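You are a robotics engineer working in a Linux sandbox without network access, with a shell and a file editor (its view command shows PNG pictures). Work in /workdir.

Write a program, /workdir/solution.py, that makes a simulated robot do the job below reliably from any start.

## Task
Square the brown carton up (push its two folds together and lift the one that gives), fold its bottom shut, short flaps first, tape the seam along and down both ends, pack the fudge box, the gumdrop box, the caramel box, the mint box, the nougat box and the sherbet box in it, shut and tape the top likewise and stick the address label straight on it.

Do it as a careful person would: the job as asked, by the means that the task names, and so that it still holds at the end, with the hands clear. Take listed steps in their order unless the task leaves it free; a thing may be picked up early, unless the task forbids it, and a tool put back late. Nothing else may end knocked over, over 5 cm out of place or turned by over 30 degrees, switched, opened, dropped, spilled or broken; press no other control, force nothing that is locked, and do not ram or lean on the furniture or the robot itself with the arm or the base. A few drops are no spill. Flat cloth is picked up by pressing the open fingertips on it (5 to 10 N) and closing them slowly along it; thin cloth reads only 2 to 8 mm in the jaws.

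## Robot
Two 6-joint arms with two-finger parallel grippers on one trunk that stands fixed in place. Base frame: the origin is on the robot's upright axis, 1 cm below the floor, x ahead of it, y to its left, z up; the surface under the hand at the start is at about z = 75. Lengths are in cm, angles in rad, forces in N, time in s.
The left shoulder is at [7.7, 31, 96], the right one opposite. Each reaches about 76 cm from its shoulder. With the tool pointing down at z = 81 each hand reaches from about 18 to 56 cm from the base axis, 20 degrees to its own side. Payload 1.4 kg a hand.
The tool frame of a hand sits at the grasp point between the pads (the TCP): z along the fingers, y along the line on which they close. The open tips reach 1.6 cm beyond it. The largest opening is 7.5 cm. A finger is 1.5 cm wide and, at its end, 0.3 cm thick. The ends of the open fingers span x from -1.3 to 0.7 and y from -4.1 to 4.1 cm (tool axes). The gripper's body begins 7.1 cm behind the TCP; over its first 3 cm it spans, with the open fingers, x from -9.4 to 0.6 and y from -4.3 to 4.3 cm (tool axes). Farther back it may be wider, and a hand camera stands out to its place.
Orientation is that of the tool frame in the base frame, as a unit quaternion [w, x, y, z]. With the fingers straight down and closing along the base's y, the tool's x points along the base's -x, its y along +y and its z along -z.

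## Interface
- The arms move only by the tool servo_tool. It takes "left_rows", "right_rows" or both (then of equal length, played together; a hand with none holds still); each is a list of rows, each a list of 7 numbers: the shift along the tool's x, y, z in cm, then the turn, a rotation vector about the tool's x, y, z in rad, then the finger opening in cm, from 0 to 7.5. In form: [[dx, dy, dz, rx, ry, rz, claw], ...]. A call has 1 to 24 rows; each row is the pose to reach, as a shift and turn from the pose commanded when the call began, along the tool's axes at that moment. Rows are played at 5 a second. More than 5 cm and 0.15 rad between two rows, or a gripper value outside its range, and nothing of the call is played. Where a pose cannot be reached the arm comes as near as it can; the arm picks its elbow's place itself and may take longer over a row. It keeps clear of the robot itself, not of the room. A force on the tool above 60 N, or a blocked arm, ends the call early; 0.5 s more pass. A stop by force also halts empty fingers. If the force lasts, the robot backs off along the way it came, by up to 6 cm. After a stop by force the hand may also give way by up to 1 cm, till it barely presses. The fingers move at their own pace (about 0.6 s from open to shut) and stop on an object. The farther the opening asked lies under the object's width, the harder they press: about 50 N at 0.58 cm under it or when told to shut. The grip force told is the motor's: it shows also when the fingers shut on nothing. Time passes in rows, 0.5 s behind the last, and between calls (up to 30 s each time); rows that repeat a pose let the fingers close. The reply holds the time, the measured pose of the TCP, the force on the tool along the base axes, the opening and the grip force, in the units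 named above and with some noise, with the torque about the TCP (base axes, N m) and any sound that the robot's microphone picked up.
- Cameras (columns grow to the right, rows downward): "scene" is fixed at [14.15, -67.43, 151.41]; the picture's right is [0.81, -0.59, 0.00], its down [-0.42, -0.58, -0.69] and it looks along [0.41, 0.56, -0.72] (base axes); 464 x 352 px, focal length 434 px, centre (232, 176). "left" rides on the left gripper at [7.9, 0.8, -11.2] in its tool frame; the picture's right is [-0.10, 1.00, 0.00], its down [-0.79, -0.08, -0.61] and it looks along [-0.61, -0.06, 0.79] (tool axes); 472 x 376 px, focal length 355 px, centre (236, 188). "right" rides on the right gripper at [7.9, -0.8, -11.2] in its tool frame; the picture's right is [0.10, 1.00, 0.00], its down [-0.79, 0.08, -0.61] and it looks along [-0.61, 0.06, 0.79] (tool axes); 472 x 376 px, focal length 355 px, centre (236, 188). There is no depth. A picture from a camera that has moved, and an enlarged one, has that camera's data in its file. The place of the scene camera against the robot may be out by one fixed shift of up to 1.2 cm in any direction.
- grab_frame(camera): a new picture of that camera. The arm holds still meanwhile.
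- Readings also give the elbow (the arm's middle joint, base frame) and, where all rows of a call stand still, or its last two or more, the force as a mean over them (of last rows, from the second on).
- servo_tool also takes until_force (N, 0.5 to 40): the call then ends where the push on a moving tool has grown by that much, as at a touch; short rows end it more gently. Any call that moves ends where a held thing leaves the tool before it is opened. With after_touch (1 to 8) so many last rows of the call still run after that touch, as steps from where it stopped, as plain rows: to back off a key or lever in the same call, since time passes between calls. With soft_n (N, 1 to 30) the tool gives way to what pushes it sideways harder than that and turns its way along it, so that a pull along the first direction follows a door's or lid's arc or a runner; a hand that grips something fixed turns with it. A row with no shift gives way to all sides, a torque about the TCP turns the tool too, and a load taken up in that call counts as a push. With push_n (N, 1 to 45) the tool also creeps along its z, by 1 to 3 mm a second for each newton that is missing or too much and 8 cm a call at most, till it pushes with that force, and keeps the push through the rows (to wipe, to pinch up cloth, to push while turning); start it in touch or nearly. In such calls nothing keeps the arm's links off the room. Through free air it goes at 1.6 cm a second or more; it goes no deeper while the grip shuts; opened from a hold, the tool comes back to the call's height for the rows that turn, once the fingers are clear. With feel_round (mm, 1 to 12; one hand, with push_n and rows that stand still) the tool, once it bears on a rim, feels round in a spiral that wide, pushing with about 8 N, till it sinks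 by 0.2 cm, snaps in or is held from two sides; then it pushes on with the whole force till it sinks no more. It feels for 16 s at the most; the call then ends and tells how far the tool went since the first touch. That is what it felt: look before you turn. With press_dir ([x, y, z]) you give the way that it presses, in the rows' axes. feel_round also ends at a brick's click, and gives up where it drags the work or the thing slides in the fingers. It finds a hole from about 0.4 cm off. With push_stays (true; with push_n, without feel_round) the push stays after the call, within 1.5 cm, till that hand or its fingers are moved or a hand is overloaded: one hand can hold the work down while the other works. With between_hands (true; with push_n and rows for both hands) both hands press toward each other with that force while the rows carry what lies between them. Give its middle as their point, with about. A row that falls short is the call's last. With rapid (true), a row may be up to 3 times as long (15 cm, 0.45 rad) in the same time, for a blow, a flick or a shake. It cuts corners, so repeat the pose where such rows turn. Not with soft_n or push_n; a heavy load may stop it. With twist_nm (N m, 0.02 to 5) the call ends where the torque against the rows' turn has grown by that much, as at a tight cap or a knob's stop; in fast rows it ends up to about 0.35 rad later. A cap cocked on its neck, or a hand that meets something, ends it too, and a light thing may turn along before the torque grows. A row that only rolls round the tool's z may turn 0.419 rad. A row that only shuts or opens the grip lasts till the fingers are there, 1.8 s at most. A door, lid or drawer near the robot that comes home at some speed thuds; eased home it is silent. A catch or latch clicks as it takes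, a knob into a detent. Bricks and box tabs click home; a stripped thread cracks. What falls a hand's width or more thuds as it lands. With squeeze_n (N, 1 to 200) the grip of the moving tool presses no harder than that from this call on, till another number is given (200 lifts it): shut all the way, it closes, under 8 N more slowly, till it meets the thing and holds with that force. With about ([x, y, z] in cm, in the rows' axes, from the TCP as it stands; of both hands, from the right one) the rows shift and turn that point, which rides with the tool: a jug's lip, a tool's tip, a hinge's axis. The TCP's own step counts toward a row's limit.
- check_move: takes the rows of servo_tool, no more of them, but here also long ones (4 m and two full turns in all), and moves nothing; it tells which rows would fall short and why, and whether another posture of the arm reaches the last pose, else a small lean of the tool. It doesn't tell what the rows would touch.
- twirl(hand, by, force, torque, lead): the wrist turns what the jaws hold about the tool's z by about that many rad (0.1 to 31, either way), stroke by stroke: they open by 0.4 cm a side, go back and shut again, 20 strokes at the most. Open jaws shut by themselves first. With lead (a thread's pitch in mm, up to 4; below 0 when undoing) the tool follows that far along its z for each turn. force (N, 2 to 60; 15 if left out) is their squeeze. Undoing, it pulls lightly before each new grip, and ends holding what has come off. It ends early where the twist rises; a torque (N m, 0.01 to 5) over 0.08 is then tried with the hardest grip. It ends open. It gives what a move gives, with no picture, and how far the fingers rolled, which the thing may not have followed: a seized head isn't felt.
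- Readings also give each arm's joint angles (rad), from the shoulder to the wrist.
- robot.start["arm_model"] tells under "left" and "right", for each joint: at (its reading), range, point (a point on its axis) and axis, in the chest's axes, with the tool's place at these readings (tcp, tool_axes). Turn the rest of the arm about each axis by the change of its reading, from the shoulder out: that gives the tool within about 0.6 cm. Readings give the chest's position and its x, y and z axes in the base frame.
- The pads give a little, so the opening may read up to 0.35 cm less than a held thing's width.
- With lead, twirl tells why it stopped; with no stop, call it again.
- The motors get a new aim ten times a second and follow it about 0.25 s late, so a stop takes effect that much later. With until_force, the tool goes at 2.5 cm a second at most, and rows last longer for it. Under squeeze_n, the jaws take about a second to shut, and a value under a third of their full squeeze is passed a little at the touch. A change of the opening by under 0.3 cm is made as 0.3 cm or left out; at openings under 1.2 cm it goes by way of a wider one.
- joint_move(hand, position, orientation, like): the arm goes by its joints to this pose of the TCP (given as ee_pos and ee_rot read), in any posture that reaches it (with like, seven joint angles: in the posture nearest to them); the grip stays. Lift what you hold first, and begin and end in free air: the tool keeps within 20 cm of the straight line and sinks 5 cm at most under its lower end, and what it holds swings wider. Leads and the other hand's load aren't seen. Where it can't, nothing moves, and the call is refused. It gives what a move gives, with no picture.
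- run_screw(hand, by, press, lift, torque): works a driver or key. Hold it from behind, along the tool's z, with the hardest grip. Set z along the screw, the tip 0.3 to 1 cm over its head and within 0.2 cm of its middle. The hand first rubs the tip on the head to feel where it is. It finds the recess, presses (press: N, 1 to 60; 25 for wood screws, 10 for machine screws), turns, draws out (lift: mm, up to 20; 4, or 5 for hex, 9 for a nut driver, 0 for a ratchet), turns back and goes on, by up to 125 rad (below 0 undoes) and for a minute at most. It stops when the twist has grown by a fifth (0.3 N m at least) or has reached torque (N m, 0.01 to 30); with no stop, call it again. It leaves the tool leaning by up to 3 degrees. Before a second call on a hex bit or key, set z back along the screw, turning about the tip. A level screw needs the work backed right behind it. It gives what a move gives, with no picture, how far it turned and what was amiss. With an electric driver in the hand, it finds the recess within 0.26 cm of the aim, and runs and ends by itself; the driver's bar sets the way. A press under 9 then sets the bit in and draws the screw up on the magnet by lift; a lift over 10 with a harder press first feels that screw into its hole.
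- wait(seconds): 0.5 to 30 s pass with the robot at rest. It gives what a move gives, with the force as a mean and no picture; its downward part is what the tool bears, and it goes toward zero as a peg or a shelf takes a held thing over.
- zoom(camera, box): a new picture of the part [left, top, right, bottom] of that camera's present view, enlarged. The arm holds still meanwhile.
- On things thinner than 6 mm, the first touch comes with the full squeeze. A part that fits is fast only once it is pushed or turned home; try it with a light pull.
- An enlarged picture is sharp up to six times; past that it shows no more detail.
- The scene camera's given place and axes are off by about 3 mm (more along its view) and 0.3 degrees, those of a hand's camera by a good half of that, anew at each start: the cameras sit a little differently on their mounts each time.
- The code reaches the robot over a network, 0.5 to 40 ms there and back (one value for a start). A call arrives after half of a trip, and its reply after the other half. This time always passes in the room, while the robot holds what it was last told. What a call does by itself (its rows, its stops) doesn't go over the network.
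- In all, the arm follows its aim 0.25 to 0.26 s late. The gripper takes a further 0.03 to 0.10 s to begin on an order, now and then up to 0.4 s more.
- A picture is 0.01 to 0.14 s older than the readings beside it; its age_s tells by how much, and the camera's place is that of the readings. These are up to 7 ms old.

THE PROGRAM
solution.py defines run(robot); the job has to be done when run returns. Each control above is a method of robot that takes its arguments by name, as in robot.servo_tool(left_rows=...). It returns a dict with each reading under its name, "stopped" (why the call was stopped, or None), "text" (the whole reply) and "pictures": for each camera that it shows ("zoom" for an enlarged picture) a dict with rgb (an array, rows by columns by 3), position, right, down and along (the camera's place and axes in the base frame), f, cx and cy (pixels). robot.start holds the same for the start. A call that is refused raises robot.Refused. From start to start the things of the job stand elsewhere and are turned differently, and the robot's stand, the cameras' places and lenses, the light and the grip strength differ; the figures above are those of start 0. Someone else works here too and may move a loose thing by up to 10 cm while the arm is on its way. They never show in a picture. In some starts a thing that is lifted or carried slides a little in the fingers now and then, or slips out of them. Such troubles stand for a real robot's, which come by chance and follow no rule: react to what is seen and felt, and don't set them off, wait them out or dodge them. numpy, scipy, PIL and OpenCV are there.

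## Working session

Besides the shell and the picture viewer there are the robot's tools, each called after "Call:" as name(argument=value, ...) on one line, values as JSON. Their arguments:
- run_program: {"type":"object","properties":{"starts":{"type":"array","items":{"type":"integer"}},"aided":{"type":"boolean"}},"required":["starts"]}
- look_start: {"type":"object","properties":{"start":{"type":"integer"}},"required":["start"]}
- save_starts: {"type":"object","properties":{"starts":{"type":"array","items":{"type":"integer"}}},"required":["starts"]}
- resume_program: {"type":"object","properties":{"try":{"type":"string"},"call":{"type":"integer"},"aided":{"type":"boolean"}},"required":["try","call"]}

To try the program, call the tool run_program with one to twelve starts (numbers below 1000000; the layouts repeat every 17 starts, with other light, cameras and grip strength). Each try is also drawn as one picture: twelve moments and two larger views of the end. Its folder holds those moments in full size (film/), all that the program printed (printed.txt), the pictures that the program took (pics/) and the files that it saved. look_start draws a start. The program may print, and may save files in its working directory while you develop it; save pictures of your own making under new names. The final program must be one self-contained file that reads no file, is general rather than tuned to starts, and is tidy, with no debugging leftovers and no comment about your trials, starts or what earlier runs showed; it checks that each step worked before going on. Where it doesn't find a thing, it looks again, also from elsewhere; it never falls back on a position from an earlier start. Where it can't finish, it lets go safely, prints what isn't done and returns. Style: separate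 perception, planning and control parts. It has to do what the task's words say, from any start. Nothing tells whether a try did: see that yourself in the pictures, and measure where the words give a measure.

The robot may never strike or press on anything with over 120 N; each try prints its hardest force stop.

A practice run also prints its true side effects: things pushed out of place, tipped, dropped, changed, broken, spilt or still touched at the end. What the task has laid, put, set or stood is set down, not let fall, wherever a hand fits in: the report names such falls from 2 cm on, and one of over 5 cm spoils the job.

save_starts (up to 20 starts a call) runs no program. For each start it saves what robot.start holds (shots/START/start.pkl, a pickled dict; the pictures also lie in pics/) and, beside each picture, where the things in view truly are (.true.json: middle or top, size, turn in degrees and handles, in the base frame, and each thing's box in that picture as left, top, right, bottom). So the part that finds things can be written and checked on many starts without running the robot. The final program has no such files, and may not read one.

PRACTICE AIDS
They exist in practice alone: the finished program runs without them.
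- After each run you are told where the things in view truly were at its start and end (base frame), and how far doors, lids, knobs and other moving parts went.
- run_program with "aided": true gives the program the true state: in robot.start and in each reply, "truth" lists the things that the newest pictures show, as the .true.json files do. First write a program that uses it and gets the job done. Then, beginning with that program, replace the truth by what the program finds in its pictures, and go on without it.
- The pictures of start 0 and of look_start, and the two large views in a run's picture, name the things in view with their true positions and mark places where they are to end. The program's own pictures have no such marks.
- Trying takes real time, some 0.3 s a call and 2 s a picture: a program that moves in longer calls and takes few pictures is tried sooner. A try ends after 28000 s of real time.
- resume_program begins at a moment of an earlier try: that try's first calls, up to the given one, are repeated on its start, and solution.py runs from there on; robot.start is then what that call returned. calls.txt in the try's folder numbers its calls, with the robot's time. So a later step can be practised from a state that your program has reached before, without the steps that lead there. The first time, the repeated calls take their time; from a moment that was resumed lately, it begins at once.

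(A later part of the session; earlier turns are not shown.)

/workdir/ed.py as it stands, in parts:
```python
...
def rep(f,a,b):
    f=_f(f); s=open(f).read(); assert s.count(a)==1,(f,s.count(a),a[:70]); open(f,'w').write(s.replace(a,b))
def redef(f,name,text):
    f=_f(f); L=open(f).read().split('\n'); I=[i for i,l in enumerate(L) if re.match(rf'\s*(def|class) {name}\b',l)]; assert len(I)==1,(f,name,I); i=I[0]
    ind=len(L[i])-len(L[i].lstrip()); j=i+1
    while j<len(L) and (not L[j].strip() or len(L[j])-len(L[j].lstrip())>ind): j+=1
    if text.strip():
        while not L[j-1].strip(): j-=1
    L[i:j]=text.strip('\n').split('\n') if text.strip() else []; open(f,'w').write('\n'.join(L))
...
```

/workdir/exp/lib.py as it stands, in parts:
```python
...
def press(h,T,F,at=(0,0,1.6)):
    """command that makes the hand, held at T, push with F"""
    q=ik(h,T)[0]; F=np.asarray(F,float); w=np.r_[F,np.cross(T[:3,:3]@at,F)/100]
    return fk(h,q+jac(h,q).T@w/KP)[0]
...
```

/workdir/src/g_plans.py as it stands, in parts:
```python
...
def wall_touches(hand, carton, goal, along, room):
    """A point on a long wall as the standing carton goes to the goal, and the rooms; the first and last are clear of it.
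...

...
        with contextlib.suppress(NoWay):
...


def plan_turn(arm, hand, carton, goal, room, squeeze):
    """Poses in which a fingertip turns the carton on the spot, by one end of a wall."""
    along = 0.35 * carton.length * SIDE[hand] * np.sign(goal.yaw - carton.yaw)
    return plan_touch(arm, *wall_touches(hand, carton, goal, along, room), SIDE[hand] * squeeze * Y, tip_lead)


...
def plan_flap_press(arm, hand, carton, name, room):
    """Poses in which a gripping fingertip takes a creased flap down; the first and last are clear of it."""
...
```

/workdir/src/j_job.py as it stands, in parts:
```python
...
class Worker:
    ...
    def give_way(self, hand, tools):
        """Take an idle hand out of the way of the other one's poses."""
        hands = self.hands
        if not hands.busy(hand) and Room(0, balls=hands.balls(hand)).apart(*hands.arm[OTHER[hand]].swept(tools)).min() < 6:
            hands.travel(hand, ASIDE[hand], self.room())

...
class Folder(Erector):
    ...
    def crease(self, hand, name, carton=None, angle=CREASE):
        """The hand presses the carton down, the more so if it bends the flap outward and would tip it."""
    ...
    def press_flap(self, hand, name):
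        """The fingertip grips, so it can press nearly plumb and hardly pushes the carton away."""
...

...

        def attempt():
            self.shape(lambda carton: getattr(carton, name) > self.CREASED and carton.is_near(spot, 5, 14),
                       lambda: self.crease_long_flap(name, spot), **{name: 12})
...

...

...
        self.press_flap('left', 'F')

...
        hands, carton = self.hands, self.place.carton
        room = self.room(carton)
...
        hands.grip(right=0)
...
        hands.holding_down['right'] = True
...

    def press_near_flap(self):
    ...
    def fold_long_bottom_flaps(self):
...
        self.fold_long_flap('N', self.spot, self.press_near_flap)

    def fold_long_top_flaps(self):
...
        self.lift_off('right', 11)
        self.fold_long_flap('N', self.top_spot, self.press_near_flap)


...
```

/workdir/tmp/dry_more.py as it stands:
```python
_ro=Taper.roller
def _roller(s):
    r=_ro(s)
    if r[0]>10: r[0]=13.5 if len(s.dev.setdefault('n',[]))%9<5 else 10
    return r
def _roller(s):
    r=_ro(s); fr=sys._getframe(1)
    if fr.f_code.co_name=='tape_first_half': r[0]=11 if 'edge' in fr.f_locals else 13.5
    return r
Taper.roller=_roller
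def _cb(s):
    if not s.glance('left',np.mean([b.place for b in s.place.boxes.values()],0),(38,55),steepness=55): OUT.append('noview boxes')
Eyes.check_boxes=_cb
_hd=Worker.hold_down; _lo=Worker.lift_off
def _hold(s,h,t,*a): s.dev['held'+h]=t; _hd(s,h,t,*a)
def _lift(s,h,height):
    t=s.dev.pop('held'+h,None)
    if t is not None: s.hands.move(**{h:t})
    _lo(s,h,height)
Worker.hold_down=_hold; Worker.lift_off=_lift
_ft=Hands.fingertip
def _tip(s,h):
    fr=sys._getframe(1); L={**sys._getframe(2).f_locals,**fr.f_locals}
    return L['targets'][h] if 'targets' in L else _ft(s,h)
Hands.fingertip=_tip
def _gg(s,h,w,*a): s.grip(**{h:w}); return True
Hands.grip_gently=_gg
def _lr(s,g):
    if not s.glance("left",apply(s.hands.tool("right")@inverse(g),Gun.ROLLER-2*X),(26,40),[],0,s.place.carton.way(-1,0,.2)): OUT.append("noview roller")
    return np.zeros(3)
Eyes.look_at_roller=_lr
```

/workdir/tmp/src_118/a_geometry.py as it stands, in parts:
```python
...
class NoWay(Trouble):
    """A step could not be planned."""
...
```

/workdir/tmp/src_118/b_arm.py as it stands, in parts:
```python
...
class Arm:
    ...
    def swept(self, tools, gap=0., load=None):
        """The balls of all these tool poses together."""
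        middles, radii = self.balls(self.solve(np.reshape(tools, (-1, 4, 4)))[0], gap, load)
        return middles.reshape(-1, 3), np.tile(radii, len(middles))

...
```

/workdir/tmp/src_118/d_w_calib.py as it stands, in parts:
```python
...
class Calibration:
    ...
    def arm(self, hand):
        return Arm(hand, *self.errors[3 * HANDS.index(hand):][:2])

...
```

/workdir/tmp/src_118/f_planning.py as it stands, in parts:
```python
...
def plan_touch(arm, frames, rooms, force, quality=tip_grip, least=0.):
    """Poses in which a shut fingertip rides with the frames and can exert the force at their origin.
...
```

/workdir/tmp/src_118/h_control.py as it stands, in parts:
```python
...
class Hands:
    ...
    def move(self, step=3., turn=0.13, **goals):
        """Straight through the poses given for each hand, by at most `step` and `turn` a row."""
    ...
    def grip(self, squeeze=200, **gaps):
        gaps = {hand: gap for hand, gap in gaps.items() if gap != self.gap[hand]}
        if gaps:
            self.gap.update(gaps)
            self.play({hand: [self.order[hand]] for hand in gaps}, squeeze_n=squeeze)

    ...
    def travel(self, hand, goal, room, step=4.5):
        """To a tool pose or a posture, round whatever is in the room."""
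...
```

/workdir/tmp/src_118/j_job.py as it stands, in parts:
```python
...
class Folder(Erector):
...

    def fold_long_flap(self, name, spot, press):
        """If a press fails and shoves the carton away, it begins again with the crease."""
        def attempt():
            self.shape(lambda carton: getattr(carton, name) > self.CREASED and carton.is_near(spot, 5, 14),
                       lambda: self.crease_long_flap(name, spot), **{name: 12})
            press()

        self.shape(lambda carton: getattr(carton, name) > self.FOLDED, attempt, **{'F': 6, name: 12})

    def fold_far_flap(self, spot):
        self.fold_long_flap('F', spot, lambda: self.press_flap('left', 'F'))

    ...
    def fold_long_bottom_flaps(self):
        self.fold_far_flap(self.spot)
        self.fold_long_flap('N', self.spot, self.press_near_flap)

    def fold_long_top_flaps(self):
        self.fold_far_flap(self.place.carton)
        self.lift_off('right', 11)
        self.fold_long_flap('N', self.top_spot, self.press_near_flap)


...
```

```bash
cd /workdir && diff -rq src tmp/src_118; cat > tmp/e1.py <<'EOF'
from ed import *
rep('g_', '''def plan_turn(arm''', '''def plan_prop(arm, carton, room):
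    """Poses in which a fingertip comes up to the near wall, if it can toward the left end."""
    for along in (-6, -3, 0):
        with contextlib.suppress(NoWay):
            return plan_touch(arm, *wall_touches('right', carton, carton, along, room), 3 * Y, tip_lead)[:2]
    raise NoWay('no way to prop the carton')


def plan_turn(arm''')
redef('j_', 'fold_far_flap', '''    def press_far_flap(self):
        self.press_flap('left', 'F')

    def press_far_flap_propped(self):
        """On a slippery table the empty carton gives way to the press, unless the right hand props it."""
        hands, carton = self.hands, self.place.carton
        room = self.room(carton)
        to_come = hands.arm['left'].swept(plan_flap_press(hands.arm['left'], 'left', carton, 'F', room))
        clear, prop = plan_prop(hands.arm['right'], carton, replace(room, balls=to_come))
        self.give_way('left', [clear, prop])
        hands.grip(right=0)
        hands.travel('right', clear, self.room())
        hands.move(right=prop, step=0.7)
        hands.holding_down['right'] = True
        self.press_far_flap()
        hands.move(right=clear, step=0.7)
        hands.holding_down['right'] = False
''')
rep('j_', '''    def fold_long_flap(self, name, spot, press):
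        """If a press fails and shoves the carton away, it begins again with the crease."""
        def attempt():''', '''    def fold_long_flap(self, name, spot, *presses):
        """If a press fails and shoves the carton away, it begins again with the crease and goes on with the next kind of press."""
        presses = itertools.cycle(presses)

        def attempt():''')
rep('j_', '''**{name: 12})
            press()
''', '''**{name: 12})
            next(presses)()
''')
rep('j_', '''        self.fold_far_flap(self.spot)
''', '''        self.fold_long_flap('F', self.spot, self.press_far_flap, self.press_far_flap_propped)
''')
rep('j_', '''        self.fold_far_flap(self.place.carton)
''', '''        self.fold_long_flap('F', self.place.carton, self.press_far_flap)
''')
rep('j_', '''> self.FOLDED, attempt, **{'F': 6, name: 12})''', '''> self.FOLDED, attempt, 4, **{'F': 6, name: 12})''')
EOF
export PYTHONPATH=$PYTHONPATH:.:tmp OMP_NUM_THREADS=1 OPENBLAS_NUM_THREADS=1; python tmp/e1.py && ./build && diff src/j_job.py tmp/src_118/j_job.py; grep -n "fold_far_flap" -r src tmp/dry_more.py dry.py
```

```text
714,717c714,715
<     def fold_long_flap(self, name, spot, *presses):
<         """If a press fails and shoves the carton away, it begins again with the crease and goes on with the next kind of press."""
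<         presses = itertools.cycle(presses)
< 
---
>     def fold_long_flap(self, name, spot, press):
>         """If a press fails and shoves the carton away, it begins again with the crease."""
721,723c719
<             next(presses)()
< 
<         self.shape(lambda carton: getattr(carton, name) > self.FOLDED, attempt, 4, **{'F': 6, name: 12})
---
>             press()
725,726c721
<     def press_far_flap(self):
<         self.press_flap('left', 'F')
---
>         self.shape(lambda carton: getattr(carton, name) > self.FOLDED, attempt, **{'F': 6, name: 12})
728,741c723,724
<     def press_far_flap_propped(self):
<         """On a slippery table the empty carton gives way to the press, unless the right hand props it."""
<         hands, carton = self.hands, self.place.carton
<         room = self.room(carton)
<         to_come = hands.arm['left'].swept(plan_flap_press(hands.arm['left'], 'left', carton, 'F', room))
<         clear, prop = plan_prop(hands.arm['right'], carton, replace(room, balls=to_come))
<         self.give_way('left', [clear, prop])
<         hands.grip(right=0)
<         hands.travel('right', clear, self.room())
<         hands.move(right=prop, step=0.7)
<         hands.holding_down['right'] = True
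<         self.press_far_flap()
<         hands.move(right=clear, step=0.7)
<         hands.holding_down['right'] = False
---
>     def fold_far_flap(self, spot):
>         self.fold_long_flap('F', spot, lambda: self.press_flap('left', 'F'))
757c740
<         self.fold_long_flap('F', self.spot, self.press_far_flap, self.press_far_flap_propped)
---
>         self.fold_far_flap(self.spot)
761c744
<         self.fold_long_flap('F', self.place.carton, self.press_far_flap)
---
>         self.fold_far_flap(self.place.carton)
```

```bash
cd /workdir && grep -v "let_go\|draw_back\|sync" runs/118_start173/log.txt | sed -n '/^#2/,/^#4/p' | cut -c1-220 | tail -50; echo ......;  grep -v "let_go\|draw_back\|sync" runs/118_start173/log.txt | sed -n '/^#19/,$p' | cut -c1-200 | head -70
```

```text
#2 make room for  @169 6s
  175 see(50.3,9.6,-86) c2  | T(50.3,9.7,-86) t89 c2 
   178 . slide_flat:17 | l tip -19.2 -0.1 1.2 lag 0.1 -0.1 -0.8 F 0 2 5 g7.5/0 | r tip 19.2 -0.4 1.0 lag 0.1 -0.0 -0.8 F 1 -0 6 g7.5/0
   179 . slide_flat:17 | l tip -18.1 -0.0 1.3 lag 3.6 -0.4 -0.1 F -7 -3 6 g7.5/1 | r tip 15.2 -0.3 1.5 lag -0.9 -0.3 -0.2 F 3 -2 2 g7.5/2
   181 . slide_flat:17 | l tip -2.3 -10.2 1.4 lag 3.6 -0.7 1.1 F -6 2 -1 g7.5/0 | r tip 31.2 -10.2 1.5 lag -1.3 -1.5 -0.2 F 3 5 2 g7.5/1
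   182 . slide_flat:19 | l tip -18.9 0.0 5.2 lag -0.0 -0.0 0.1 F 1 -0 -1 g7.5/0 | r tip 19.0 -0.0 5.0 lag -0.1 0.0 0.3 F -0 1 -2 g7.5/0
  187 see(40.6,-5.8,-85) c2  | T(40.8,-5.9,-85) t90 c2 
   191 . unfold:9 | l tip -21.6 -0.2 0.2 lag 0.1 0.2 -0.4 F -5 -1 9 g0.0/40 | r tip 22.1 -0.2 0.1 lag -0.2 0.2 -0.4 F -0 -2 6 g0.0/37
   192 . unfold:11 | l tip -21.5 -0.2 0.2 lag 1.0 -0.2 -0.5 F -9 -4 12 g0.0/40 | r tip 21.7 -0.1 0.1 lag -1.5 0.4 -0.4 F 4 -2 4 g0.0/37
   193 . unfold:11 | l tip -20.0 -0.5 0.3 lag 2.0 0.2 0.8 F -9 -0 5 g0.0/40 | r tip 21.5 0.0 0.2 lag -4.4 0.9 -0.6 F 11 -0 1 g0.0/37
   194 . unfold:15 | l tip -20.0 -0.5 0.3 lag 2.0 0.2 0.8 F -7 -2 4 g0.0/39 | r tip 20.3 -0.2 8.8 lag -5.8 0.6 -0.9 F 13 -2 0 g0.0/37
   195 . unfold:15 | l tip -19.9 -0.5 0.3 lag 3.1 0.2 1.5 F -9 -2 3 g0.0/40 | r tip 19.0 -0.1 8.6 lag -6.1 0.6 -0.8 F 8 1 -0 g0.0/37
   196 . unfold:20 | l tip -20.3 -0.4 0.2 lag 0.3 -0.2 -0.3 F 0 1 2 g0.0/40 | r tip 1.5 0.4 13.7 lag -0.8 -0.3 -0.4 F 5 -4 0 g0.0/37
   198 . unfold:22 | r tip 14.2 -0.0 12.6 lag -0.3 0.1 -0.1 F -1 2 1 g0.0/37
  207 see(40.6,-2.5,-85) c48  | T(40.7,-2.5,-84) t90 c47 
   210 . overbend:14 | l tip -18.3 -0.2 0.1 lag -0.1 0.2 -0.7 F -6 -4 9 g0.0/39
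   212 . insist:3 | r tip 21.8 -0.2 13.3 lag -0.3 0.0 0.4 F 1 3 0 g5.2/0
   213 . insist:3 | r tip 17.6 -0.4 16.3 lag -0.1 0.1 0.5 F 0 -1 -1 g5.2/0
   214 . insist:3 | r tip 12.9 -0.3 17.9 lag -0.3 0.1 0.3 F 2 -0 -2 g5.2/0
   215 . insist:3 | r tip 7.9 -0.1 17.5 lag -0.4 -0.0 0.3 F 2 0 1 g5.2/0
   216 . insist:3 | r tip 8.5 -0.4 15.0 lag 1.5 -0.9 -3.0 F 0 -1 9 g5.3/6
   217 . insist:3 | r tip 11.7 -1.2 10.8 lag 0.5 -0.4 -0.5 F -1 1 3 g7.5/0
   220 . overbend:23 | r tip 1.9 -0.5 11.0 lag 2.0 -0.8 -3.3 F 3 -3 9 g7.5/0
   222 . overbend:26 | r tip 16.8 0.0 18.0 lag 0.1 -0.0 0.4 F -0 -2 -1 g7.5/0
  228 see(40.1,4.6,-84) c93  | T(40.3,4.4,-84) t90 c94 
#3 square the car @228 4s
   233 . tip_upright:11 | l tip -1.7 -9.0 21.5 lag 0.2 0.1 0.5 F 0 0 -2 g6.0/0
   234 . tip_upright:13 | l tip -1.7 -10.0 19.5 lag 0.2 0.2 0.8 F -0 1 2 g2.0/0
   239 . tip_upright:15 | l tip 4.6 6.0 25.6 lag -0.5 -0.0 -1.3 F 0 0 7 g0.3/54
   241 . unpinch:3 | l tip -1.4 8.5 28.4 lag -0.0 0.2 0.4 F -3 -0 -2 g4.5/0
  247 see(41.4,-7.1,-40) c86 F-5 | T(41.4,-7.2,-39) t0 c86 bb-5
#4 stand it botto @247 1s
#20 stick the labe @1228 5s
   1235 . take_gun:14 | r tip 7.7 -40.2 5.2 lag 0.3 -0.3 0.3 F -0 0 2 g7.5/0
   1237 . take_gun:17 | r tip 8.1 -40.5 0.8 lag 0.2 -0.3 0.1 F -0 -0 2 g7.5/0
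   1239 . take_gun:21 | r tip 8.1 -40.4 10.4 lag 0.7 0.2 1.3 F -3 -0 -5 g2.2/54
   1241 . lay_gun:3 | r tip 1.2 -18.4 0.8 lag 0.5 0.3 -0.3 F -1 -1 2 g2.2/54
   1243 . lay_gun:6 | r tip 1.7 -18.3 9.3 lag -0.0 0.1 0.2 F -0 0 -1 g6.0/0
#21 put the tape g @1243 1s
#22 take the hands @1246 0s
END  T(49.9,-13.0,-22) t0 c89 bt90 ft90 lt90 label [-0.5 -5.3  5.3] -3.3 [85.3, 85.3] gun (array([-0.4,  0.3,  0. ]), 0.0)
......
#19 tape the top @1115 4s
  1120 see(44.5,-10.6,-39) c90 N90 R98 F90 L79 | T(44.5,-10.4,-39) t0 c89 bt90 ft90 lt90 rt90
   1125 label (69.9,-21.7,-14.0) b0 (array([ 69.8, -21.8,  82.3]), -14.0, [82.3, 82.4])
   1130 . take_label:7 | r tip 23.4 5.0 7.6 lag 0.1 -0.1 -0.1 F -2 -1 2 g4.0/0
   1133 . take_label:11 | r tip 25.6 5.9 17.0 lag 0.1 0.0 0.1 F -1 0 -2 g0.0/54
  1135 see(45.1,-10.4,-37) c90 N90 R98 F90 L79 | T(45.1,-10.3,-37) t0 c89 bt90 ft90 lt90 rt90
   1137 . lay_label:11 | r tip -3.6 -5.2 13.3 lag 0.1 0.1 0.2 F -0 0 2 g0.0/54
   1140 label (41.4,-14.0,-39.8) b36 (array([ 41.9, -14.4,  87.2]), -40.0, [85.3, 89.2])
   1141 . lay_label:19 | r tip -3.9 -5.1 11.6 lag -0.1 -0.0 -0.2 F -0 -0 4 g0.0/54
   1144 . hold_down:5 | l tip 3.9 -4.4 12.7 lag 0.3 -0.1 1.3 F -4 -0 0 g0.0/36 | r tip -3.9 -5.1 11.6 lag -0.1 -0.0 -0.2 F 1 -0 3 g0.0/54
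   1145 . hold_down:8 | l tip 4.4 -4.7 10.7 lag -2.2 1.1 -6.2 F -3 1 10 g0.0/37 | r tip -3.9 -5.1 11.6 lag -0.1 0.0 -0.2 F 0 1 2 g0.0/54
   1146 . stick_label:15 | l tip 4.4 -4.8 10.7 lag -2.2 1.2 -6.2 F 1 1 12 g0.0/37 | r tip -8.0 -5.1 15.5 lag -0.0 0.0 -0.0 F -0 0 -2 g1.4/0
   1147 . lift_off:4 | l tip 4.5 -4.9 11.3 lag -0.1 0.1 -0.6 F 2 -0 -0 g0.0/36
   1156 label (41.5,-14.3,-40.2) b-0 (array([ 41.6, -14.2,  85.3]), -40.0, [85.3, 85.3])
   1169 . press_label_on:10 | l tip -5.1 -5.0 12.3 lag 0.1 0.3 0.2 F -0 0 -1 g0.0/42
   1177 . press_label_on:10 | l tip 5.1 -4.0 12.1 lag 0.0 0.2 0.3 F -1 -0 -2 g0.0/42
   1185 . press_label_on:10 | l tip -5.1 -2.7 12.5 lag 0.0 0.2 -0.0 F -0 1 -1 g0.0/42
   1193 . press_label_on:10 | l tip 5.1 -2.0 12.1 lag 0.1 0.3 0.3 F -5 1 -2 g0.0/42
   1201 . press_label_on:10 | l tip -5.1 -6.0 12.5 lag 0.0 0.2 -0.1 F -0 1 -2 g0.0/41
   1209 . press_label_on:10 | l tip 5.2 -7.3 12.5 lag -0.1 0.3 -0.0 F -0 1 -2 g0.0/42
   1217 . press_label_on:10 | l tip -5.1 -8.1 12.5 lag 0.0 0.3 -0.0 F -0 0 -2 g0.0/42
  1225 see(49.2,-16.3,-25) c90 N90 R98 F90 L79 | T(49.2,-16.6,-22) t0 c89 bt90 ft90 lt90
   1228 label (46.9,-21.5,-25.6) b-0 (array([ 46.7, -21.3,  85.3]), -26.0, [85.3, 85.3])
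#20 stick the labe @1228 5s
   1235 . take_gun:14 | r tip 7.7 -40.2 5.2 lag 0.3 -0.3 0.3 F -0 0 2 g7.5/0
   1237 . take_gun:17 | r tip 8.1 -40.5 0.8 lag 0.2 -0.3 0.1 F -0 -0 2 g7.5/0
   1239 . take_gun:21 | r tip 8.1 -40.4 10.4 lag 0.7 0.2 1.3 F -3 -0 -5 g2.2/54
   1241 . lay_gun:3 | r tip 1.2 -18.4 0.8 lag 0.5 0.3 -0.3 F -1 -1 2 g2.2/54
   1243 . lay_gun:6 | r tip 1.7 -18.3 9.3 lag -0.0 0.1 0.2 F -0 0 -1 g6.0/0
#21 put the tape g @1243 1s
#22 take the hands @1246 0s
END  T(49.9,-13.0,-22) t0 c89 bt90 ft90 lt90 label [-0.5 -5.3  5.3] -3.3 [85.3, 85.3] gun (array([-0.4,  0.3,  0. ]), 0.0)
```

```bash
cd /workdir && export PYTHONPATH=$PYTHONPATH:.:tmp OMP_NUM_THREADS=1 OPENBLAS_NUM_THREADS=1; ./show Labeller plan_dabbing; sed -n '1160,1180p' runs/118_start173/calls.txt | cut -c1-150
```

```text
# j_job.py
class Labeller(Erector):
    """Sticks the label on the carton's top. Its glue takes only where it is pressed."""
    DAB = 8

    def take_label(self, pick):
        hands, label = self.hands, self.place.label
        hands.grip(right=4)
        hands.travel('right', pose(label.way(-4.5, 0, 0)) @ pick, self.room())
        if not self.eyes.still_there(self.eyes.close_up(place_of(label.face), 30), label, lambda view: like_paper(view, label)):
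            raise Trouble('the label has been moved')
        for pinch in pose(label.way([0, -0.4, -0.8], 0, 0)) @ pick:
            hands.move(right=pinch, step=1)
            hands.pinch('right')
            hands.wait(0.5)
            if hands.opening('right') < 0.2:
                return hands.move(right=peeling(label, pinch, [2, 4, 6, 9.5]), step=0.6)
            hands.grip(right=4)
        raise Trouble('the fingers catch on the label feeder')

    def lay_label(self, goal, put):
        """Unroll it from its far end; gives it as it lies, and the pinch.

        It is looked at just before its middle touches and sticks, and laid anew if it is askew.
        """
        hands, tilt = self.hands, np.degrees(np.arccos(abs(put[2, 1])))
        touching = (LABEL_FREE - Label.LENGTH / 2) * sin(tilt)
        heights = [8.5, *np.linspace(6.2, touching + 0.8, 5)]
        self.give_way('left', [put])
        hands.travel('right', peeling(goal, put, heights[0] + 2), self.room().plus(self.place.carton.blocks(), spare=5), step=3)
        for tries_left in (3, 2, 1, 0):
            hands.move(right=peeling(goal, put, heights), step=0.6)
            label = goal
            with contextlib.suppress(Trouble):
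                label = self.eyes.look_at_laid_label(replace(goal, height=goal.height + 0.5, bent=tilt))
            if label.is_near(goal, 1, 2.5) or not tries_left:
                break
            hands.move(right=peeling(goal, put, heights[::-1]), step=0.6)
            put = righted(hands.arm['right'], put, label, goal)
        hands.move(right=peeling(goal, put, 1), step=0.6)
        return goal.moved_to(label.frame), put

    def moved_with_carton(self, goal):
        """The label's goal, followed up if the arm has brushed the carton on its way to the feeder."""
        before = self.place.carton
        with contextlib.suppress(Trouble):
            if not self.eyes.look_at_carton(['left']).is_near(before, 0.8, 2.5):
                return goal.moved_to(self.place.carton.frame @ inverse(before.frame) @ goal.frame)
        self.place.carton = before
        return goal

    def stick_label(self):
        hands = self.hands
        self.eyes.look_at_carton()
        self.eyes.look_at_label()
        try:
            planned, pick, put, pin = plan_labelling(hands.arm, self.place)
        except NoWay:
            self.set_on_spot(self.top_spot.moved_to(self.top_spot.frame @ shift(-4)))
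            raise
        self.take_label(pick)
        goal = self.moved_with_carton(planned)
        label, pinch = self.lay_label(goal, righted(hands.arm['right'], put, planned, goal))
        self.hold_down('left', fingertip_at(label.point(LABEL_PIN, 0, label.height), pin), 8, 0, 4)
        hands.gap['right'], hands.pinching['right'] = 1.4, False
        tools = [blend(pinch, pose(place_of(pinch), put[:3, :3]), part) for part in (0, 0, 0, 0.6, 1, 1)]
        hands.move(right=pose(label.way([0, 0, 0, -2, -4, -4], 0, [1.3, 1.5, 1.5, 1.8, 2.5, 5])) @ tools, step=0.5)
        self.lift_off('left', 4)
        self.clear_hands()
        return self.eyes.look_at_laid_label(label)

    def press_label_on(self, label):
        """Dab it all over, away from where it already sticks and from its middle line outward; strokes would drag the carton."""
        hands = self.hands
        hand, tool = plan_dabbing(hands.arm, self.place, label, self.DAB)
        self.clear_hands()
        hands.grip(**{hand: 0})
        hands.travel(hand, fingertip_at(label.point(LABEL_PIN, 0, label.height + 4), tool), self.room())
        for across, way in zip((0, 1.1, 2.2, 3.2, -1.1, -2.2, -3.2), itertools.cycle((1, -1))):
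            tools = fingertip_at(label.point(way * np.linspace(5.1, -5.1, 10), across, label.height), tool)
            above, pressed = shift(z=2) @ tools, hands.pressing(hand, tools, -self.DAB * UP)
            hands.move(**{hand: np.stack([above, tools, pressed, pressed, pressed, tools, above], 1)}, step=1.4)
        hands.draw_back(hand, 4, UP)

    def label(self):
        label = self.persist(self.stick_label)
        on_carton = inverse(self.place.carton.frame) @ label.frame
        self.persist(lambda: self.press_label_on(label))
        carton = self.eyes.look_at_carton(label=label)
        label = self.eyes.look_at_laid_label(label.moved_to(carton.frame @ on_carton))
        if abs(wrap(label.yaw - carton.yaw, 180)) > 6:
            raise Trouble('the label is askew')
# g_plans.py
def plan_dabbing(arms, place, label, force):
    """The hand whose fingertip can press all over the label, and its attitude."""
    corners = label.face @ pose(rectangle(label.LENGTH, label.WIDTH))
    for hand in HANDS:
        with contextlib.suppress(NoWay):
            return hand, plan_touch(arms[hand], [*corners, *shift(z=4) @ corners], room_of(place), -force * UP)[0]
    raise NoWay('there is no way to press the label on')
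1160 1855.5 s servo_tool
1161 1859.0 s servo_tool
1162 1864.3 s servo_tool
1163 1869.4 s servo_tool
1164 1874.5 s servo_tool
1165 1879.7 s servo_tool
1166 1884.8 s servo_tool
1167 1889.9 s servo_tool
1168 1895.2 s servo_tool
1169 1900.2 s servo_tool
1170 1905.3 s servo_tool
1171 1910.4 s servo_tool
1172 1915.5 s servo_tool
1173 1920.6 s servo_tool
1174 1925.7 s servo_tool
1175 1930.9 s servo_tool
1176 1935.9 s servo_tool
1177 1940.8 s servo_tool
1178 1945.9 s servo_tool
1179 1951.0 s servo_tool
1180 1956.2 s servo_tool
```

```bash
cd /workdir && for r in runs/118_*; do echo "$r: $(sed -n '/^#19/,$p' $r/log.txt | grep -o "^ *[0-9]* see\|T([^)]*)\|label \[.*\] -\?[0-9.]* " | tr '\n' ' ' | sed 's/  */ /g')"; done; grep -v "let_go\|draw_back\|sync" runs/118_start142/log.txt | sed -n '/^#19/,$p' | cut -c1-200 | head -50
```

```text
runs/118_start142:  1223 see T(45.9,11.1,-7) 1237 see T(45.9,11.1,-7) 1312 see T(46.7,8.9,-3) T(46.7,8.9,-3) label [ 0.4 -3.9 5.3] -0.2 
runs/118_start171: 
runs/118_start173:  1120 see T(44.5,-10.4,-39) 1135 see T(45.1,-10.3,-37) 1225 see T(49.2,-16.6,-22) T(49.9,-13.0,-22) label [-0.5 -5.3 5.3] -3.3 
runs/118_start174:  1265 see T(44.9,-6.0,-39) 1284 see T(44.9,-6.0,-39) 1372 see T(44.9,-6.0,-39) T(44.9,-6.0,-39) label [ 0.4 -3.5 5.3] 0.9 
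runs/118_start175:  1038 see T(45.5,-6.6,-36) 1053 see T(45.7,-6.5,-35) 1142 see T(45.8,-6.5,-34) T(45.8,-6.5,-34) label [-0.5 -4. 5.2] 0.0 
runs/118_start179:  1389 see T(46.7,-5.9,-39) 1403 see T(46.7,-5.9,-39) 1492 see T(46.8,-6.2,-38) T(46.8,-6.2,-38) label [ 0. -4. 5.2] 1.6 
runs/118_start182:  1253 see T(43.6,-3.6,-39) 1268 see T(43.6,-3.7,-39) 1354 see T(43.7,-3.6,-39) T(43.7,-3.6,-39) label [ 0.6 -3.7 5.3] 1.5 
runs/118_start183:  1145 see T(45.3,-7.2,-37) 1160 see T(45.4,-7.2,-37) 1250 see T(45.3,-7.1,-37) T(45.3,-7.1,-37) label [ 0.4 -4. 5.3] 0.1 
runs/118_start184:  1167 see T(47.0,-8.4,-35) 1185 see T(47.0,-8.4,-35) 1278 see T(47.2,-8.9,-34) T(47.2,-8.9,-34) label [ 0.9 -3.5 5.3] 0.3 
runs/118_start185:  1020 see T(42.6,-3.0,-40) 1036 see T(42.6,-3.0,-40) 1119 see T(42.6,-3.0,-40) T(42.6,-3.0,-40) label [0. 4.4 5.3] -0.9 
runs/118_start186:  1204 see T(45.2,-7.8,-39) 1218 see T(45.3,-7.8,-39) 1306 see T(45.3,-7.8,-39) T(45.3,-7.8,-39) label [-0.1 3.8 5.2] -0.5 
runs/118_start187:  1072 see T(46.5,-7.6,-33) 1087 see T(46.5,-7.6,-33) 1176 see T(47.2,-8.3,-32) T(47.2,-8.3,-32) label [-0.3 -3.7 5.3] 1.3 
#19 tape the top @1218 10s
  1223 see(46.0,11.4,-7) c90 N90 R97 F90 L87 | T(45.9,11.1,-7) t0 c89 bt90 ft90 lt90 rt90
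   1228 label (64.4,-36.0,-22.7) b0 (array([ 64.6, -35.6,  81.7]), -23.0, [81.4, 81.6])
   1232 . take_label:7 | r tip 20.1 -44.0 7.5 lag 0.1 -0.0 0.2 F -3 -0 1 g4.0/0
   1235 . take_label:11 | r tip 22.4 -44.6 17.1 lag -0.0 -0.0 0.1 F -1 0 -3 g0.0/54
  1237 see(46.2,11.5,-7) c90 N90 R97 F90 L87 | T(45.9,11.1,-7) t0 c89 bt90 ft90 lt90
   1240 . lay_label:11 | r tip -3.6 -4.4 12.8 lag -0.0 0.0 0.2 F 0 1 2 g0.0/54
   1243 label (45.8,7.5,-6.9) b29 (array([46.2,  7.2, 86.3]), -7.0, [84.4, 87.7])
   1244 . lay_label:19 | r tip -3.8 -4.4 11.4 lag -0.1 0.0 0.1 F 0 -0 2 g0.0/54
   1247 . hold_down:5 | l tip 4.7 -4.0 14.2 lag -0.0 0.1 -0.2 F 0 0 1 g0.0/42 | r tip -3.8 -4.4 11.4 lag -0.1 0.0 0.1 F 1 0 0 g0.0/54
   1248 . hold_down:8 | l tip 4.3 -3.8 10.8 lag -1.2 1.5 -4.1 F -1 1 10 g0.0/42 | r tip -3.8 -4.5 11.4 lag -0.1 0.1 0.2 F 1 -0 1 g0.0/55
   1249 . stick_label:15 | l tip 4.2 -3.8 10.8 lag -1.1 1.5 -4.1 F 1 1 10 g0.0/41 | r tip -8.0 -4.4 15.5 lag 0.0 -0.0 0.1 F 0 2 -1 g1.4/0
   1250 . lift_off:4 | l tip 4.2 -4.0 11.2 lag -0.1 0.2 -0.4 F 7 0 0 g0.0/41
   1258 label (45.9,7.1,-7.3) b-0 (array([45.8,  7. , 84.7]), -7.0, [84.4, 84.6])
   1267 . press_label_on:10 | l tip -4.8 -4.4 12.5 lag 0.1 0.2 -0.0 F -1 1 -2 g0.0/41
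   1273 . press_label_on:10 | l tip 5.4 -3.3 12.5 lag 0.1 0.1 0.0 F 1 0 -2 g0.0/42
   1279 . press_label_on:10 | l tip -4.8 -2.1 12.5 lag 0.1 0.1 -0.0 F -0 -0 -3 g0.0/41
   1285 . press_label_on:10 | l tip 5.4 -1.2 12.5 lag 0.1 0.1 -0.0 F 0 -0 -2 g0.0/42
   1291 . press_label_on:10 | l tip -4.9 -5.5 12.6 lag 0.2 0.1 -0.1 F 1 -1 -2 g0.0/42
   1297 . press_label_on:10 | l tip 5.3 -6.6 12.5 lag 0.2 0.2 0.1 F -0 -0 -1 g0.0/42
   1303 . press_label_on:10 | l tip -4.8 -7.6 12.6 lag 0.1 0.1 -0.1 F -0 -0 -1 g0.0/42
  1312 see(46.9,9.2,-4) c90 N90 R97 F90 L87 | T(46.7,8.9,-3) t0 c89 bt90 ft90 lt90 rt90
   1315 label (47.0,5.2,-3.4) b-0 (array([46.9,  5. , 84.7]), -4.0, [84.4, 84.5])
#20 stick the labe @1315 5s
   1322 . take_gun:14 | r tip -11.0 -65.7 5.4 lag 0.1 -0.0 0.1 F 0 -0 2 g7.5/0
   1324 . take_gun:17 | r tip -11.0 -65.7 0.5 lag 0.2 -0.1 0.1 F 0 1 2 g7.5/0
   1326 . take_gun:21 | r tip -10.8 -65.7 10.3 lag 0.8 -0.2 1.2 F 1 -1 -6 g2.2/54
   1328 . lay_gun:3 | r tip -9.0 -61.4 0.6 lag 0.1 0.2 -0.1 F -1 -0 2 g2.2/54
   1330 . lay_gun:6 | r tip -9.0 -61.2 9.4 lag 0.2 0.0 0.2 F 0 -0 -2 g6.0/0
#21 put the tape g @1330 1s
#22 take the hands @1332 0s
END  T(46.7,8.9,-3) t0 c89 bt90 ft90 lt90 rt90 label [ 0.4 -3.9  5.3] -0.2 [84.4, 84.5] gun (array([0.3, 0. , 0. ]), 3.0)
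```

```bash
cd /workdir && grep -v "let_go\|draw_back\|sync" runs/118_start142/log.txt | sed -n '/^#18/,/^#19/p' | cut -c1-200 | head -60; ./show put_gun_back
```

```text
#18 fold the long  @1137 5s
   1145 . take_gun:14 | r tip 19.7 -48.5 5.4 lag 0.2 -0.0 0.1 F -2 1 2 g7.5/0
   1147 . take_gun:17 | r tip 19.8 -48.5 0.5 lag 0.3 -0.0 0.1 F 0 -0 1 g7.5/0
   1149 . take_gun:21 | r tip 19.9 -48.5 10.3 lag 0.9 0.9 1.7 F 1 -0 -6 g2.2/54
   1155 seen [0.  0.  0.2] gun centre [ 0.6  0.5 -0.3] handle [ 6.5  0.6 -0.6] roller [18.8  0.3  8. ]  T(44.7,-5.7,-35) t0 c89 bt52 ft53 lt88 rt88
   1157 start gun centre [ 0.7  0.3 -0.2] handle [ 6.7  0.4 -0.4] roller [18.2 -0.2 -6.1]  T(44.7,-5.7,-35) t0 c89 bt52 ft53 lt88 rt88
   1159 . hold_down:5 | l tip -6.1 -0.0 16.8 lag 0.1 0.0 0.2 F 0 0 0 g7.5/0
   1160 . hold_down:8 | l tip -6.1 0.0 10.5 lag -6.3 0.7 -5.6 F -0 2 17 g7.4/0
      1161 [15.7 -5.7 98. ] [15.4 -0.  -5.9]
      1162 [14.7 -5.7 98. ] [14.5 -0.1 -5.7]
      1163 [13.7 -5.7 98.  -5.5] [12.1 -0.3 -5.7]
      1164 [13.7 -0.9 98.  -5.5 -1. ] [12.1 -0.1 -0.7]
      1165 [13.7  1.2 98.  -2.5 -1. ] [11.2 -0.2  1.6]
      1166 [13.7  1.6 98.  -3.  -1. ] [ 9.3 -0.3  2.2]
      1167 [ 9.3  1.2 98.  -0.7 12.5] [ 7.9 -0.4  1.2]
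      1168 [ 5.6  1.2 98.  -1.3 12.5] [5.1 0.4 1.1]
      1169 [ 2.   1.2 98.  -1.3 12.5] [1.7 0.2 1.1]
   1170 . lift_off:4 | l tip -6.7 -0.1 10.9 lag -0.3 0.1 -0.3 F -1 0 -1 g7.5/0
   1172 half gun centre [-0.   0.4 -0.3] handle [ 6.   0.4 -0.4] roller [1.6 0.2 1.1]  T(43.8,-5.3,-35) t0 c89 bt90 ft90 lt90 rt90
   1175 . hold_down:5 | l tip -4.2 5.9 13.9 lag 0.2 0.1 0.1 F 0 1 1 g0.0/42
   1176 . hold_down:8 | l tip -4.5 6.2 10.2 lag -4.3 1.2 -9.1 F -1 2 22 g0.0/41
      1177 [-1.5  1.2 85.  -1.  12.5] [-1.7  0.   1.1]
      1178 [-4.9  1.2 72.  -1.  11.5] [-5.2  0.1  1. ]
      1179 [-8.4  1.2 59.  -1.  10.5] [-8.6  0.1  0.9]
      1180 [-11.8   1.2  46.   -1.    9.5] [-12.2   0.3   0.8]
      1181 [-14.2   1.2  46. ] [-14.1   0.1   1.2]
      1182 [-14.2  -2.1  42. ] [-15.    0.5  -2.2]
      1183 [-13.7  -2.1  42.    5.5   0.5] [-13.2  -0.7  -2.5]
      1184 [-13.7  -5.1  43.    5.5   1. ] [-13.1  -0.6  -5.4]
   [1185] heard: snap
      1185 [-13.7  -6.1  55.    5.5   0.5] [-13.3   0.3  -5.8]
      1186 [-16.7  -6.1  55. ] [-16.5   0.2  -6.2]
      1187 [-17.7   8.   70. ] [-17.7   0.5   8.2]
   1188 . lift_off:4 | l tip -3.3 6.1 10.7 lag -0.2 0.1 -0.5 F -2 -0 -2 g0.0/41
   1190 end gun centre [ 0.3  0.1 -0.1] handle [ 6.3  0.3 -0.3] roller [-17.6   0.5   8.2]  T(42.8,-2.6,-30) t23 c89 bt90 ft90 lt90 rt90
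   [1191] heard: thud
   1194 . lay_gun:3 | r tip 18.2 -49.0 0.5 lag -0.0 0.2 0.0 F 0 -1 1 g2.2/54
   1196 . lay_gun:6 | r tip 18.1 -48.8 9.4 lag 0.1 -0.0 0.1 F -0 -1 -2 g6.0/0
  1213 see(46.0,11.4,-7) c90 N90 R97 F90 L87 | T(45.9,11.1,-7) t0 c89 bt90 ft90 lt90 rt90
   tape [nan nan nan 49. 44. 34. 36. 37. 38. 40. 40. 43. 29. 28. 28.]
#19 tape the top @1218 10s
```

```bash
cd /workdir && ./show Taper
```

```text
# j_job.py
class Taper(GunHandler, Erector):
    """Runs one strip of tape up the right end, along the seam and down the left end."""
    PRESS = 12.5
    SAG = 1.2           # the gun may hang so much too low from the arm's give alone

    def roller(self):
        """The roller's place in the carton's frame, with heights counted from the shut flaps."""
        carton = self.place.carton
        return apply(inverse(carton.frame) @ self.hands.tool('right') @ inverse(self.grasp), Gun.ROLLER) - carton.top * UP

    def roller_aim(self, along, up, dip, push=0., press=0.):
        carton = self.place.carton
        return self.bearing_gun(pose(carton.way(*self.trim)) @ gun_on_seam(carton, along, carton.top + up, dip),
                                carton.way(push, 0, -press))

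    def roll(self, *stations):
        """Lead the roller through the stations, then learn how far it has strayed from the seam."""
        self.hands.move(right=[self.roller_aim(*station) for station in stations], step=1, turn=0.08)
        self.trim[1] -= 0.5 * np.clip(self.roller()[1], -0.6, 0.6)

    def gun_room(self, stations):
        """The room for the left hand while the gun goes through the stations."""
        carton = self.place.carton
        tools = [self.roller_aim(*station[:count]) for station in stations for count in (3, 5)]
        return replace(self.room(carton), balls=self.hands.arm['right'].swept(tools, 2.2, self.hands.load['right']))

    def tape_first_half(self):
        hands, carton, radius = self.hands, self.place.carton, Gun.ROLLER_RADIUS
        wall = carton.end + radius
        hold = plan_seam_hold(hands.arm['left'], carton, self.gun_room([(wall, radius, FIRST_DIP), (2, radius, FIRST_DIP)]))
        self.hold_down('left', hold, 16, OPEN, 7)
        self.place.carton = carton = replace(carton, N=90, F=90)
        self.roll((wall + 2, -TAB, FIRST_DIP))
        self.trim[2] = -0.7 * np.clip(self.roller()[2] + TAB, -1.5, 1.5)
        self.roll((wall + 1, -TAB, FIRST_DIP))
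        self.roll((wall, -TAB, FIRST_DIP), (wall, -TAB, FIRST_DIP, -5.5))
        met = self.roller()[0]
        self.roll((wall, 1 - TAB, FIRST_DIP, -5.5, -1), (wall, -0.9, FIRST_DIP, -5.5, -1))
        edge = max(self.roller()[0], met - 0.4) - radius
        self.roll((wall, -0.7, FIRST_DIP, -2.5, -1), (wall, radius, FIRST_DIP, -2.5, -1))
        for up, push in ((0.3, -3), (0.6, -3.3), (1, -3.6), (1.6, -4)):
            if self.roller()[0] > edge + 0.1:
                self.roll((wall, radius + up, FIRST_DIP, push, -1))
        if self.roller()[0] > edge + 0.3:
            raise Trouble('the roller does not get over the edge')
        if self.roller()[0] < edge - 1.8:
            self.roll((edge - 1, radius + 0.3, FIRST_DIP))
        along = min(self.roller()[0], edge - 0.4)
        self.roll((along, radius, FIRST_DIP, -0.7, self.PRESS))
        for along in np.linspace(along, 2, 3)[1:]:
            self.roll((along, radius, FIRST_DIP, -1.3, self.PRESS))
        self.lift_off('left', 4)

    def tape_second_half(self):
        hands, carton, radius = self.hands, self.place.carton, Gun.ROLLER_RADIUS
        wall, dip = carton.end + radius, plan_last_dip(hands.arm['right'], carton, self.grasp, self.room())
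        stations = np.linspace((2, radius, FIRST_DIP), (0.6 - carton.end, radius, LAST_DIP), 5)
        room = self.gun_room([*stations, (-wall, -TAB, dip)]).plus(carton.blocks())
        self.hold_down('left', plan_late_hold(hands.arm['left'], carton, room), 18, 0, 4)
        for station, press in zip(stations[1:-1], (self.PRESS, 11.5, 10.5)):
            self.roll((*station, -1, press))
        top = self.roller()[2] - radius
        self.roll((*stations[-1], -1, 9.5))
        self.roll((self.roller()[0], radius, LAST_DIP), (-wall - 0.5, radius, LAST_DIP))
        self.roll((-wall - 0.5, top - 1.7, dip))
        self.roll((-wall, top - 1.7, dip, 5.5, 0.5))
        self.roll((-wall, top + 1 - TAB, dip + 1, 5.5, 1))
        self.roll((-wall, top - TAB, CUTTING_DIP, 5.5, 0.5))
        self.roll((-wall, top - TAB, CUTTING_DIP), (-wall - 3, top - TAB, CUTTING_DIP))
        self.roll((-wall - 4, 8, 70))
        self.lift_off('left', 7)

    def hang_gun(self, most_slip):
        """Bring the roller before the right end, allowing for what the gun is seen to have slipped in the fingers."""
        hands, before = self.hands, self.place.carton.end + 6
        hands.travel('right', self.roller_aim(before, 8, FIRST_DIP), self.room(), step=3)
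        offset = self.eyes.look_at_roller(self.grasp)
        if norm(offset) > most_slip:
            raise Trouble('the tape gun does not hang as it should')
        if np.isfinite(offset).all():
            self.grasp = slipped(self.grasp, max(offset[0] - self.SAG, 0), 0.8 * offset[2])
        hands.travel('right', self.roller_aim(before, -TAB, FIRST_DIP), self.room(), step=3)

    def lay_strip(self, spot, most_slip):
        """Until the gun is laid down, the flaps count as raised: they spring back if the tape has not taken."""
        hands, self.trim = self.hands, np.zeros(3)
        self.set_on_spot(spot)
        untaped = self.place.carton
        hands.travel('left', ASIDE['left'], self.room())
        with self.carrying_gun(True, self.gun_rest):
            self.hang_gun(most_slip)
            try:
                self.tape_first_half()
                self.tape_second_half()
                hands.travel('left', ASIDE['left'], self.room())
            finally:
                self.place.carton = untaped
        self.place.carton = replace(untaped, N=90, F=90)

    def tape(self):
        spot, slips = self.top_spot if self.place.carton.contents else self.spot, iter((2.2, 3, np.inf, np.inf, np.inf))
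        self.shape(lambda carton: min(carton.N, carton.F) > 70 and self.eyes.look_at_tape(),
                   lambda: self.lay_strip(spot, next(slips)), 5, N=14, F=14)
        self.place.carton = replace(self.place.carton, N=90, F=90)
        self.put_gun(self.gun_rest)
```

```bash
cd /workdir && sed -n '/^#18/,/^#19/p' runs/118_start142/log.txt | cut -c1-220 | tail -22; sed -n '1184,1197p' runs/118_start142/calls.txt; grep -l "thud" runs/11[0-8]_*/log.txt; grep -n "heard" runs/118_*/log.txt | grep -v "snap\|rip" | head -40; grep -n " t[1-7][0-9] \| t[3-9] " runs/11[0-8]_*/log.txt | cut -c1-200 | head
```

```text
   1176 . hold_down:8 | l tip -4.5 6.2 10.2 lag -4.3 1.2 -9.1 F -1 2 22 g0.0/41
      1177 [-1.5  1.2 85.  -1.  12.5] [-1.7  0.   1.1]
      1178 [-4.9  1.2 72.  -1.  11.5] [-5.2  0.1  1. ]
      1179 [-8.4  1.2 59.  -1.  10.5] [-8.6  0.1  0.9]
      1180 [-11.8   1.2  46.   -1.    9.5] [-12.2   0.3   0.8]
      1181 [-14.2   1.2  46. ] [-14.1   0.1   1.2]
      1182 [-14.2  -2.1  42. ] [-15.    0.5  -2.2]
      1183 [-13.7  -2.1  42.    5.5   0.5] [-13.2  -0.7  -2.5]
      1184 [-13.7  -5.1  43.    5.5   1. ] [-13.1  -0.6  -5.4]
   [1185] heard: snap
      1185 [-13.7  -6.1  55.    5.5   0.5] [-13.3   0.3  -5.8]
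      1186 [-16.7  -6.1  55. ] [-16.5   0.2  -6.2]
      1187 [-17.7   8.   70. ] [-17.7   0.5   8.2]
   1188 . lift_off:4 | l tip -3.3 6.1 10.7 lag -0.2 0.1 -0.5 F -2 -0 -2 g0.0/41
   1189 . draw_back:4 | l tip -4.9 7.7 16.3 lag 0.3 -0.0 1.1 F 0 -0 -5 g0.0/42
   1190 end gun centre [ 0.3  0.1 -0.1] handle [ 6.3  0.3 -0.3] roller [-17.6   0.5   8.2]  T(42.8,-2.6,-30) t23 c89 bt90 ft90 lt90 rt90
   [1191] heard: thud
   1194 . lay_gun:3 | r tip 18.2 -49.0 0.5 lag -0.0 0.2 0.0 F 0 -1 1 g2.2/54
   1196 . lay_gun:6 | r tip 18.1 -48.8 9.4 lag 0.1 -0.0 0.1 F -0 -1 -2 g6.0/0
  1213 see(46.0,11.4,-7) c90 N90 R97 F90 L87 | T(45.9,11.1,-7) t0 c89 bt90 ft90 lt90 rt90
   tape [nan nan nan 49. 44. 34. 36. 37. 38. 40. 40. 43. 29. 28. 28.]
#19 tape the top @1218 10s
1184 1817.7 s servo_tool
1185 1819.2 s servo_tool
1186 1821.3 s servo_tool
1187 1825.4 s servo_tool
1188 1827.0 s servo_tool
1189 1828.3 s servo_tool
1190 1828.3 s zoom
1191 1832.2 s servo_tool
1192 1837.4 s servo_tool
1193 1842.3 s servo_tool
1194 1845.5 s servo_tool
1195 1846.4 s servo_tool
1196 1847.5 s servo_tool
1197 1850.8 s servo_tool
runs/112_start136/log.txt
runs/112_start138/log.txt
runs/113_start142/log.txt
runs/115_start133/log.txt
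runs/115_start142/log.txt
runs/116_start168/log.txt
runs/116_start169/log.txt
runs/118_start142/log.txt
runs/118_start142/log.txt:419:   [1191] heard: thud
runs/113_start142/log.txt:478:   1303 end gun centre [ 0.3  0.1 -0.1] handle [ 6.2  0.2 -0.3] roller [-17.6   0.1   7.1]  T(48.8,-3.7,-17) t10 c89 bt90 ft90 lt90
runs/115_start142/log.txt:453:   1254 end gun centre [ 0.3  0.  -0.2] handle [ 6.4  0.1 -0.3] roller [-17.7   0.3   8.2]  T(42.8,-3.1,-31) t22 c89 bt90 ft90 lt90 rt90
runs/118_start142/log.txt:418:   1190 end gun centre [ 0.3  0.1 -0.1] handle [ 6.3  0.3 -0.3] roller [-17.6   0.5   8.2]  T(42.8,-2.6,-30) t23 c89 bt90 ft90 lt90 rt90
```

```bash
cd /workdir && ls runs/118_start142/ | tr '\n' ' ' | cut -c1-1500; ls runs/118_start142/film; ls runs/118_start142/pics | tail -60 | tr '\n' ' '; cat src/z_dev.py | sed -n 1,166p | grep -n "end\|half" | head
```

```text
calls.txt dbg0610.png dbg0612.png dbg0627.png dbg0645.png dbg1155.png dbg1157.png dbg1172.png dbg1190.png dbg1333.png film film.png log.txt look0075.pkl look0080.pkl look0095.pkl look0137.pkl look0142.pkl look0177.pkl look0192.pkl look0227.pkl look0266.pkl look0305.pkl look0330.pkl look0335.pkl look0381.pkl look0386.pkl look0397.pkl look0422.pkl look0443.pkl look0462.pkl look0477.pkl look0493.pkl look0515.pkl look0528.pkl look0544.pkl look0558.pkl look0574.pkl look0592.pkl look0598.pkl look0609.pkl look0658.pkl look0663.pkl look0677.pkl look0691.pkl look0705.pkl look0719.pkl look0735.pkl look0757.pkl look0781.pkl look0786.pkl look0821.pkl look0826.pkl look0859.pkl look0864.pkl look0897.pkl look0902.pkl look0933.pkl look0938.pkl look0971.pkl look0976.pkl look1007.pkl look1023.pkl look1037.pkl look1052.pkl look1068.pkl look1078.pkl look1091.pkl look1100.pkl look1119.pkl look1137.pkl look1143.pkl look1154.pkl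 look1213.pkl look1218.pkl look1223.pkl look1228.pkl look1237.pkl look1243.pkl look1258.pkl look1312.pkl look1315.pkl look1320.pkl mark0.json mark0.pkl mark1.json mark1.pkl mark10.json mark10.pkl mark11.json mark11.pkl mark12.json mark12.pkl mark13.json mark13.pkl mark14.json mark14.pkl mark15.json mark15.pkl mark16.json mark16.pkl mark17.json mark17.pkl mark18.json mark18.pkl mark19.json mark19.pkl mark2.json mark2.pkl mark20.json mark20.pkl mark21.json mark21.pkl mark22.json mark22.pkl mark3.json mark3.pkl mark4.json mark4.pkl mark5.json mark5.pkl mark6.json mark6.pkl mark
00_0s.png
01_47s.png
02_101s.png
03_218s.png
04_336s.png
05_518s.png
06_754s.png
07_930s.png
08_1148s.png
09_1489s.png
10_1832s.png
11_2222s.png
836_right.json 836_right.png 837_zoom.json 837_zoom.png 839_left.json 839_left.png 841_left.json 841_left.png 842_zoom.json 842_zoom.png 847_left.json 847_left.png 877_left.json 877_left.png 878_zoom.json 878_zoom.png 880_left.json 880_left.png 882_left.json 882_left.png 883_zoom.json 883_zoom.png 885_left.json 885_left.png 916_left.json 916_left.png 917_zoom.json 917_zoom.png 919_left.json 919_left.png 921_left.json 921_left.png 922_zoom.json 922_zoom.png 924_left.json 924_left.png 955_left.json 955_left.png 956_zoom.json 956_zoom.png 958_left.json 958_left.png 960_left.json 960_left.png 961_zoom.json 961_zoom.png 963_left.json 963_left.png 991_left.json 991_left.png 992_zoom.json 992_zoom.png 994_left.json 994_left.png 996_left.json 996_left.png 997_zoom.json 997_zoom.png 999_left.json 999_left.png 29:        if t: P.append(c); Q.append(t['centre'])
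40:    m,yaw,tilt,A=t; m=apply(JOB.dev['G'],m); end='t' if JOB.place.carton.other_end_shut else 'b'
41:    return f"{tag} T({m[0]:.1f},{m[1]:.1f},{yaw+bearing(JOB.dev['G'][:3,0]):.0f}) t{tilt:.0f} c{A.get('rw',A.get('lw',0)):.0f} "+' '.join(f'{k}{v:.0f}' for k,v in sorted(A.items()) if k[1]!='w' and abs(v)>1.5 and (k[1]==end or abs(v-90)>4))
57:_wrap(Eyes,'shoot',lambda s,r,*a:SHOTS.append(r))
101:_around(Taper,'tape_first_half',lambda s:gun_in_hand('start'),lambda s,r:gun_in_hand('half'))
102:_around(Taper,'tape_second_half',None,lambda s,r:gun_in_hand('end'))
122:    if s.load[h] is None: PLAYS.append((h,s.ordered_joints(h),s.ideal[h].solve(s.sent[h])[0],s.joints(h))); save('plays.pkl',PLAYS)
155:            if 'G' in JOB.dev: dbg('end')
```

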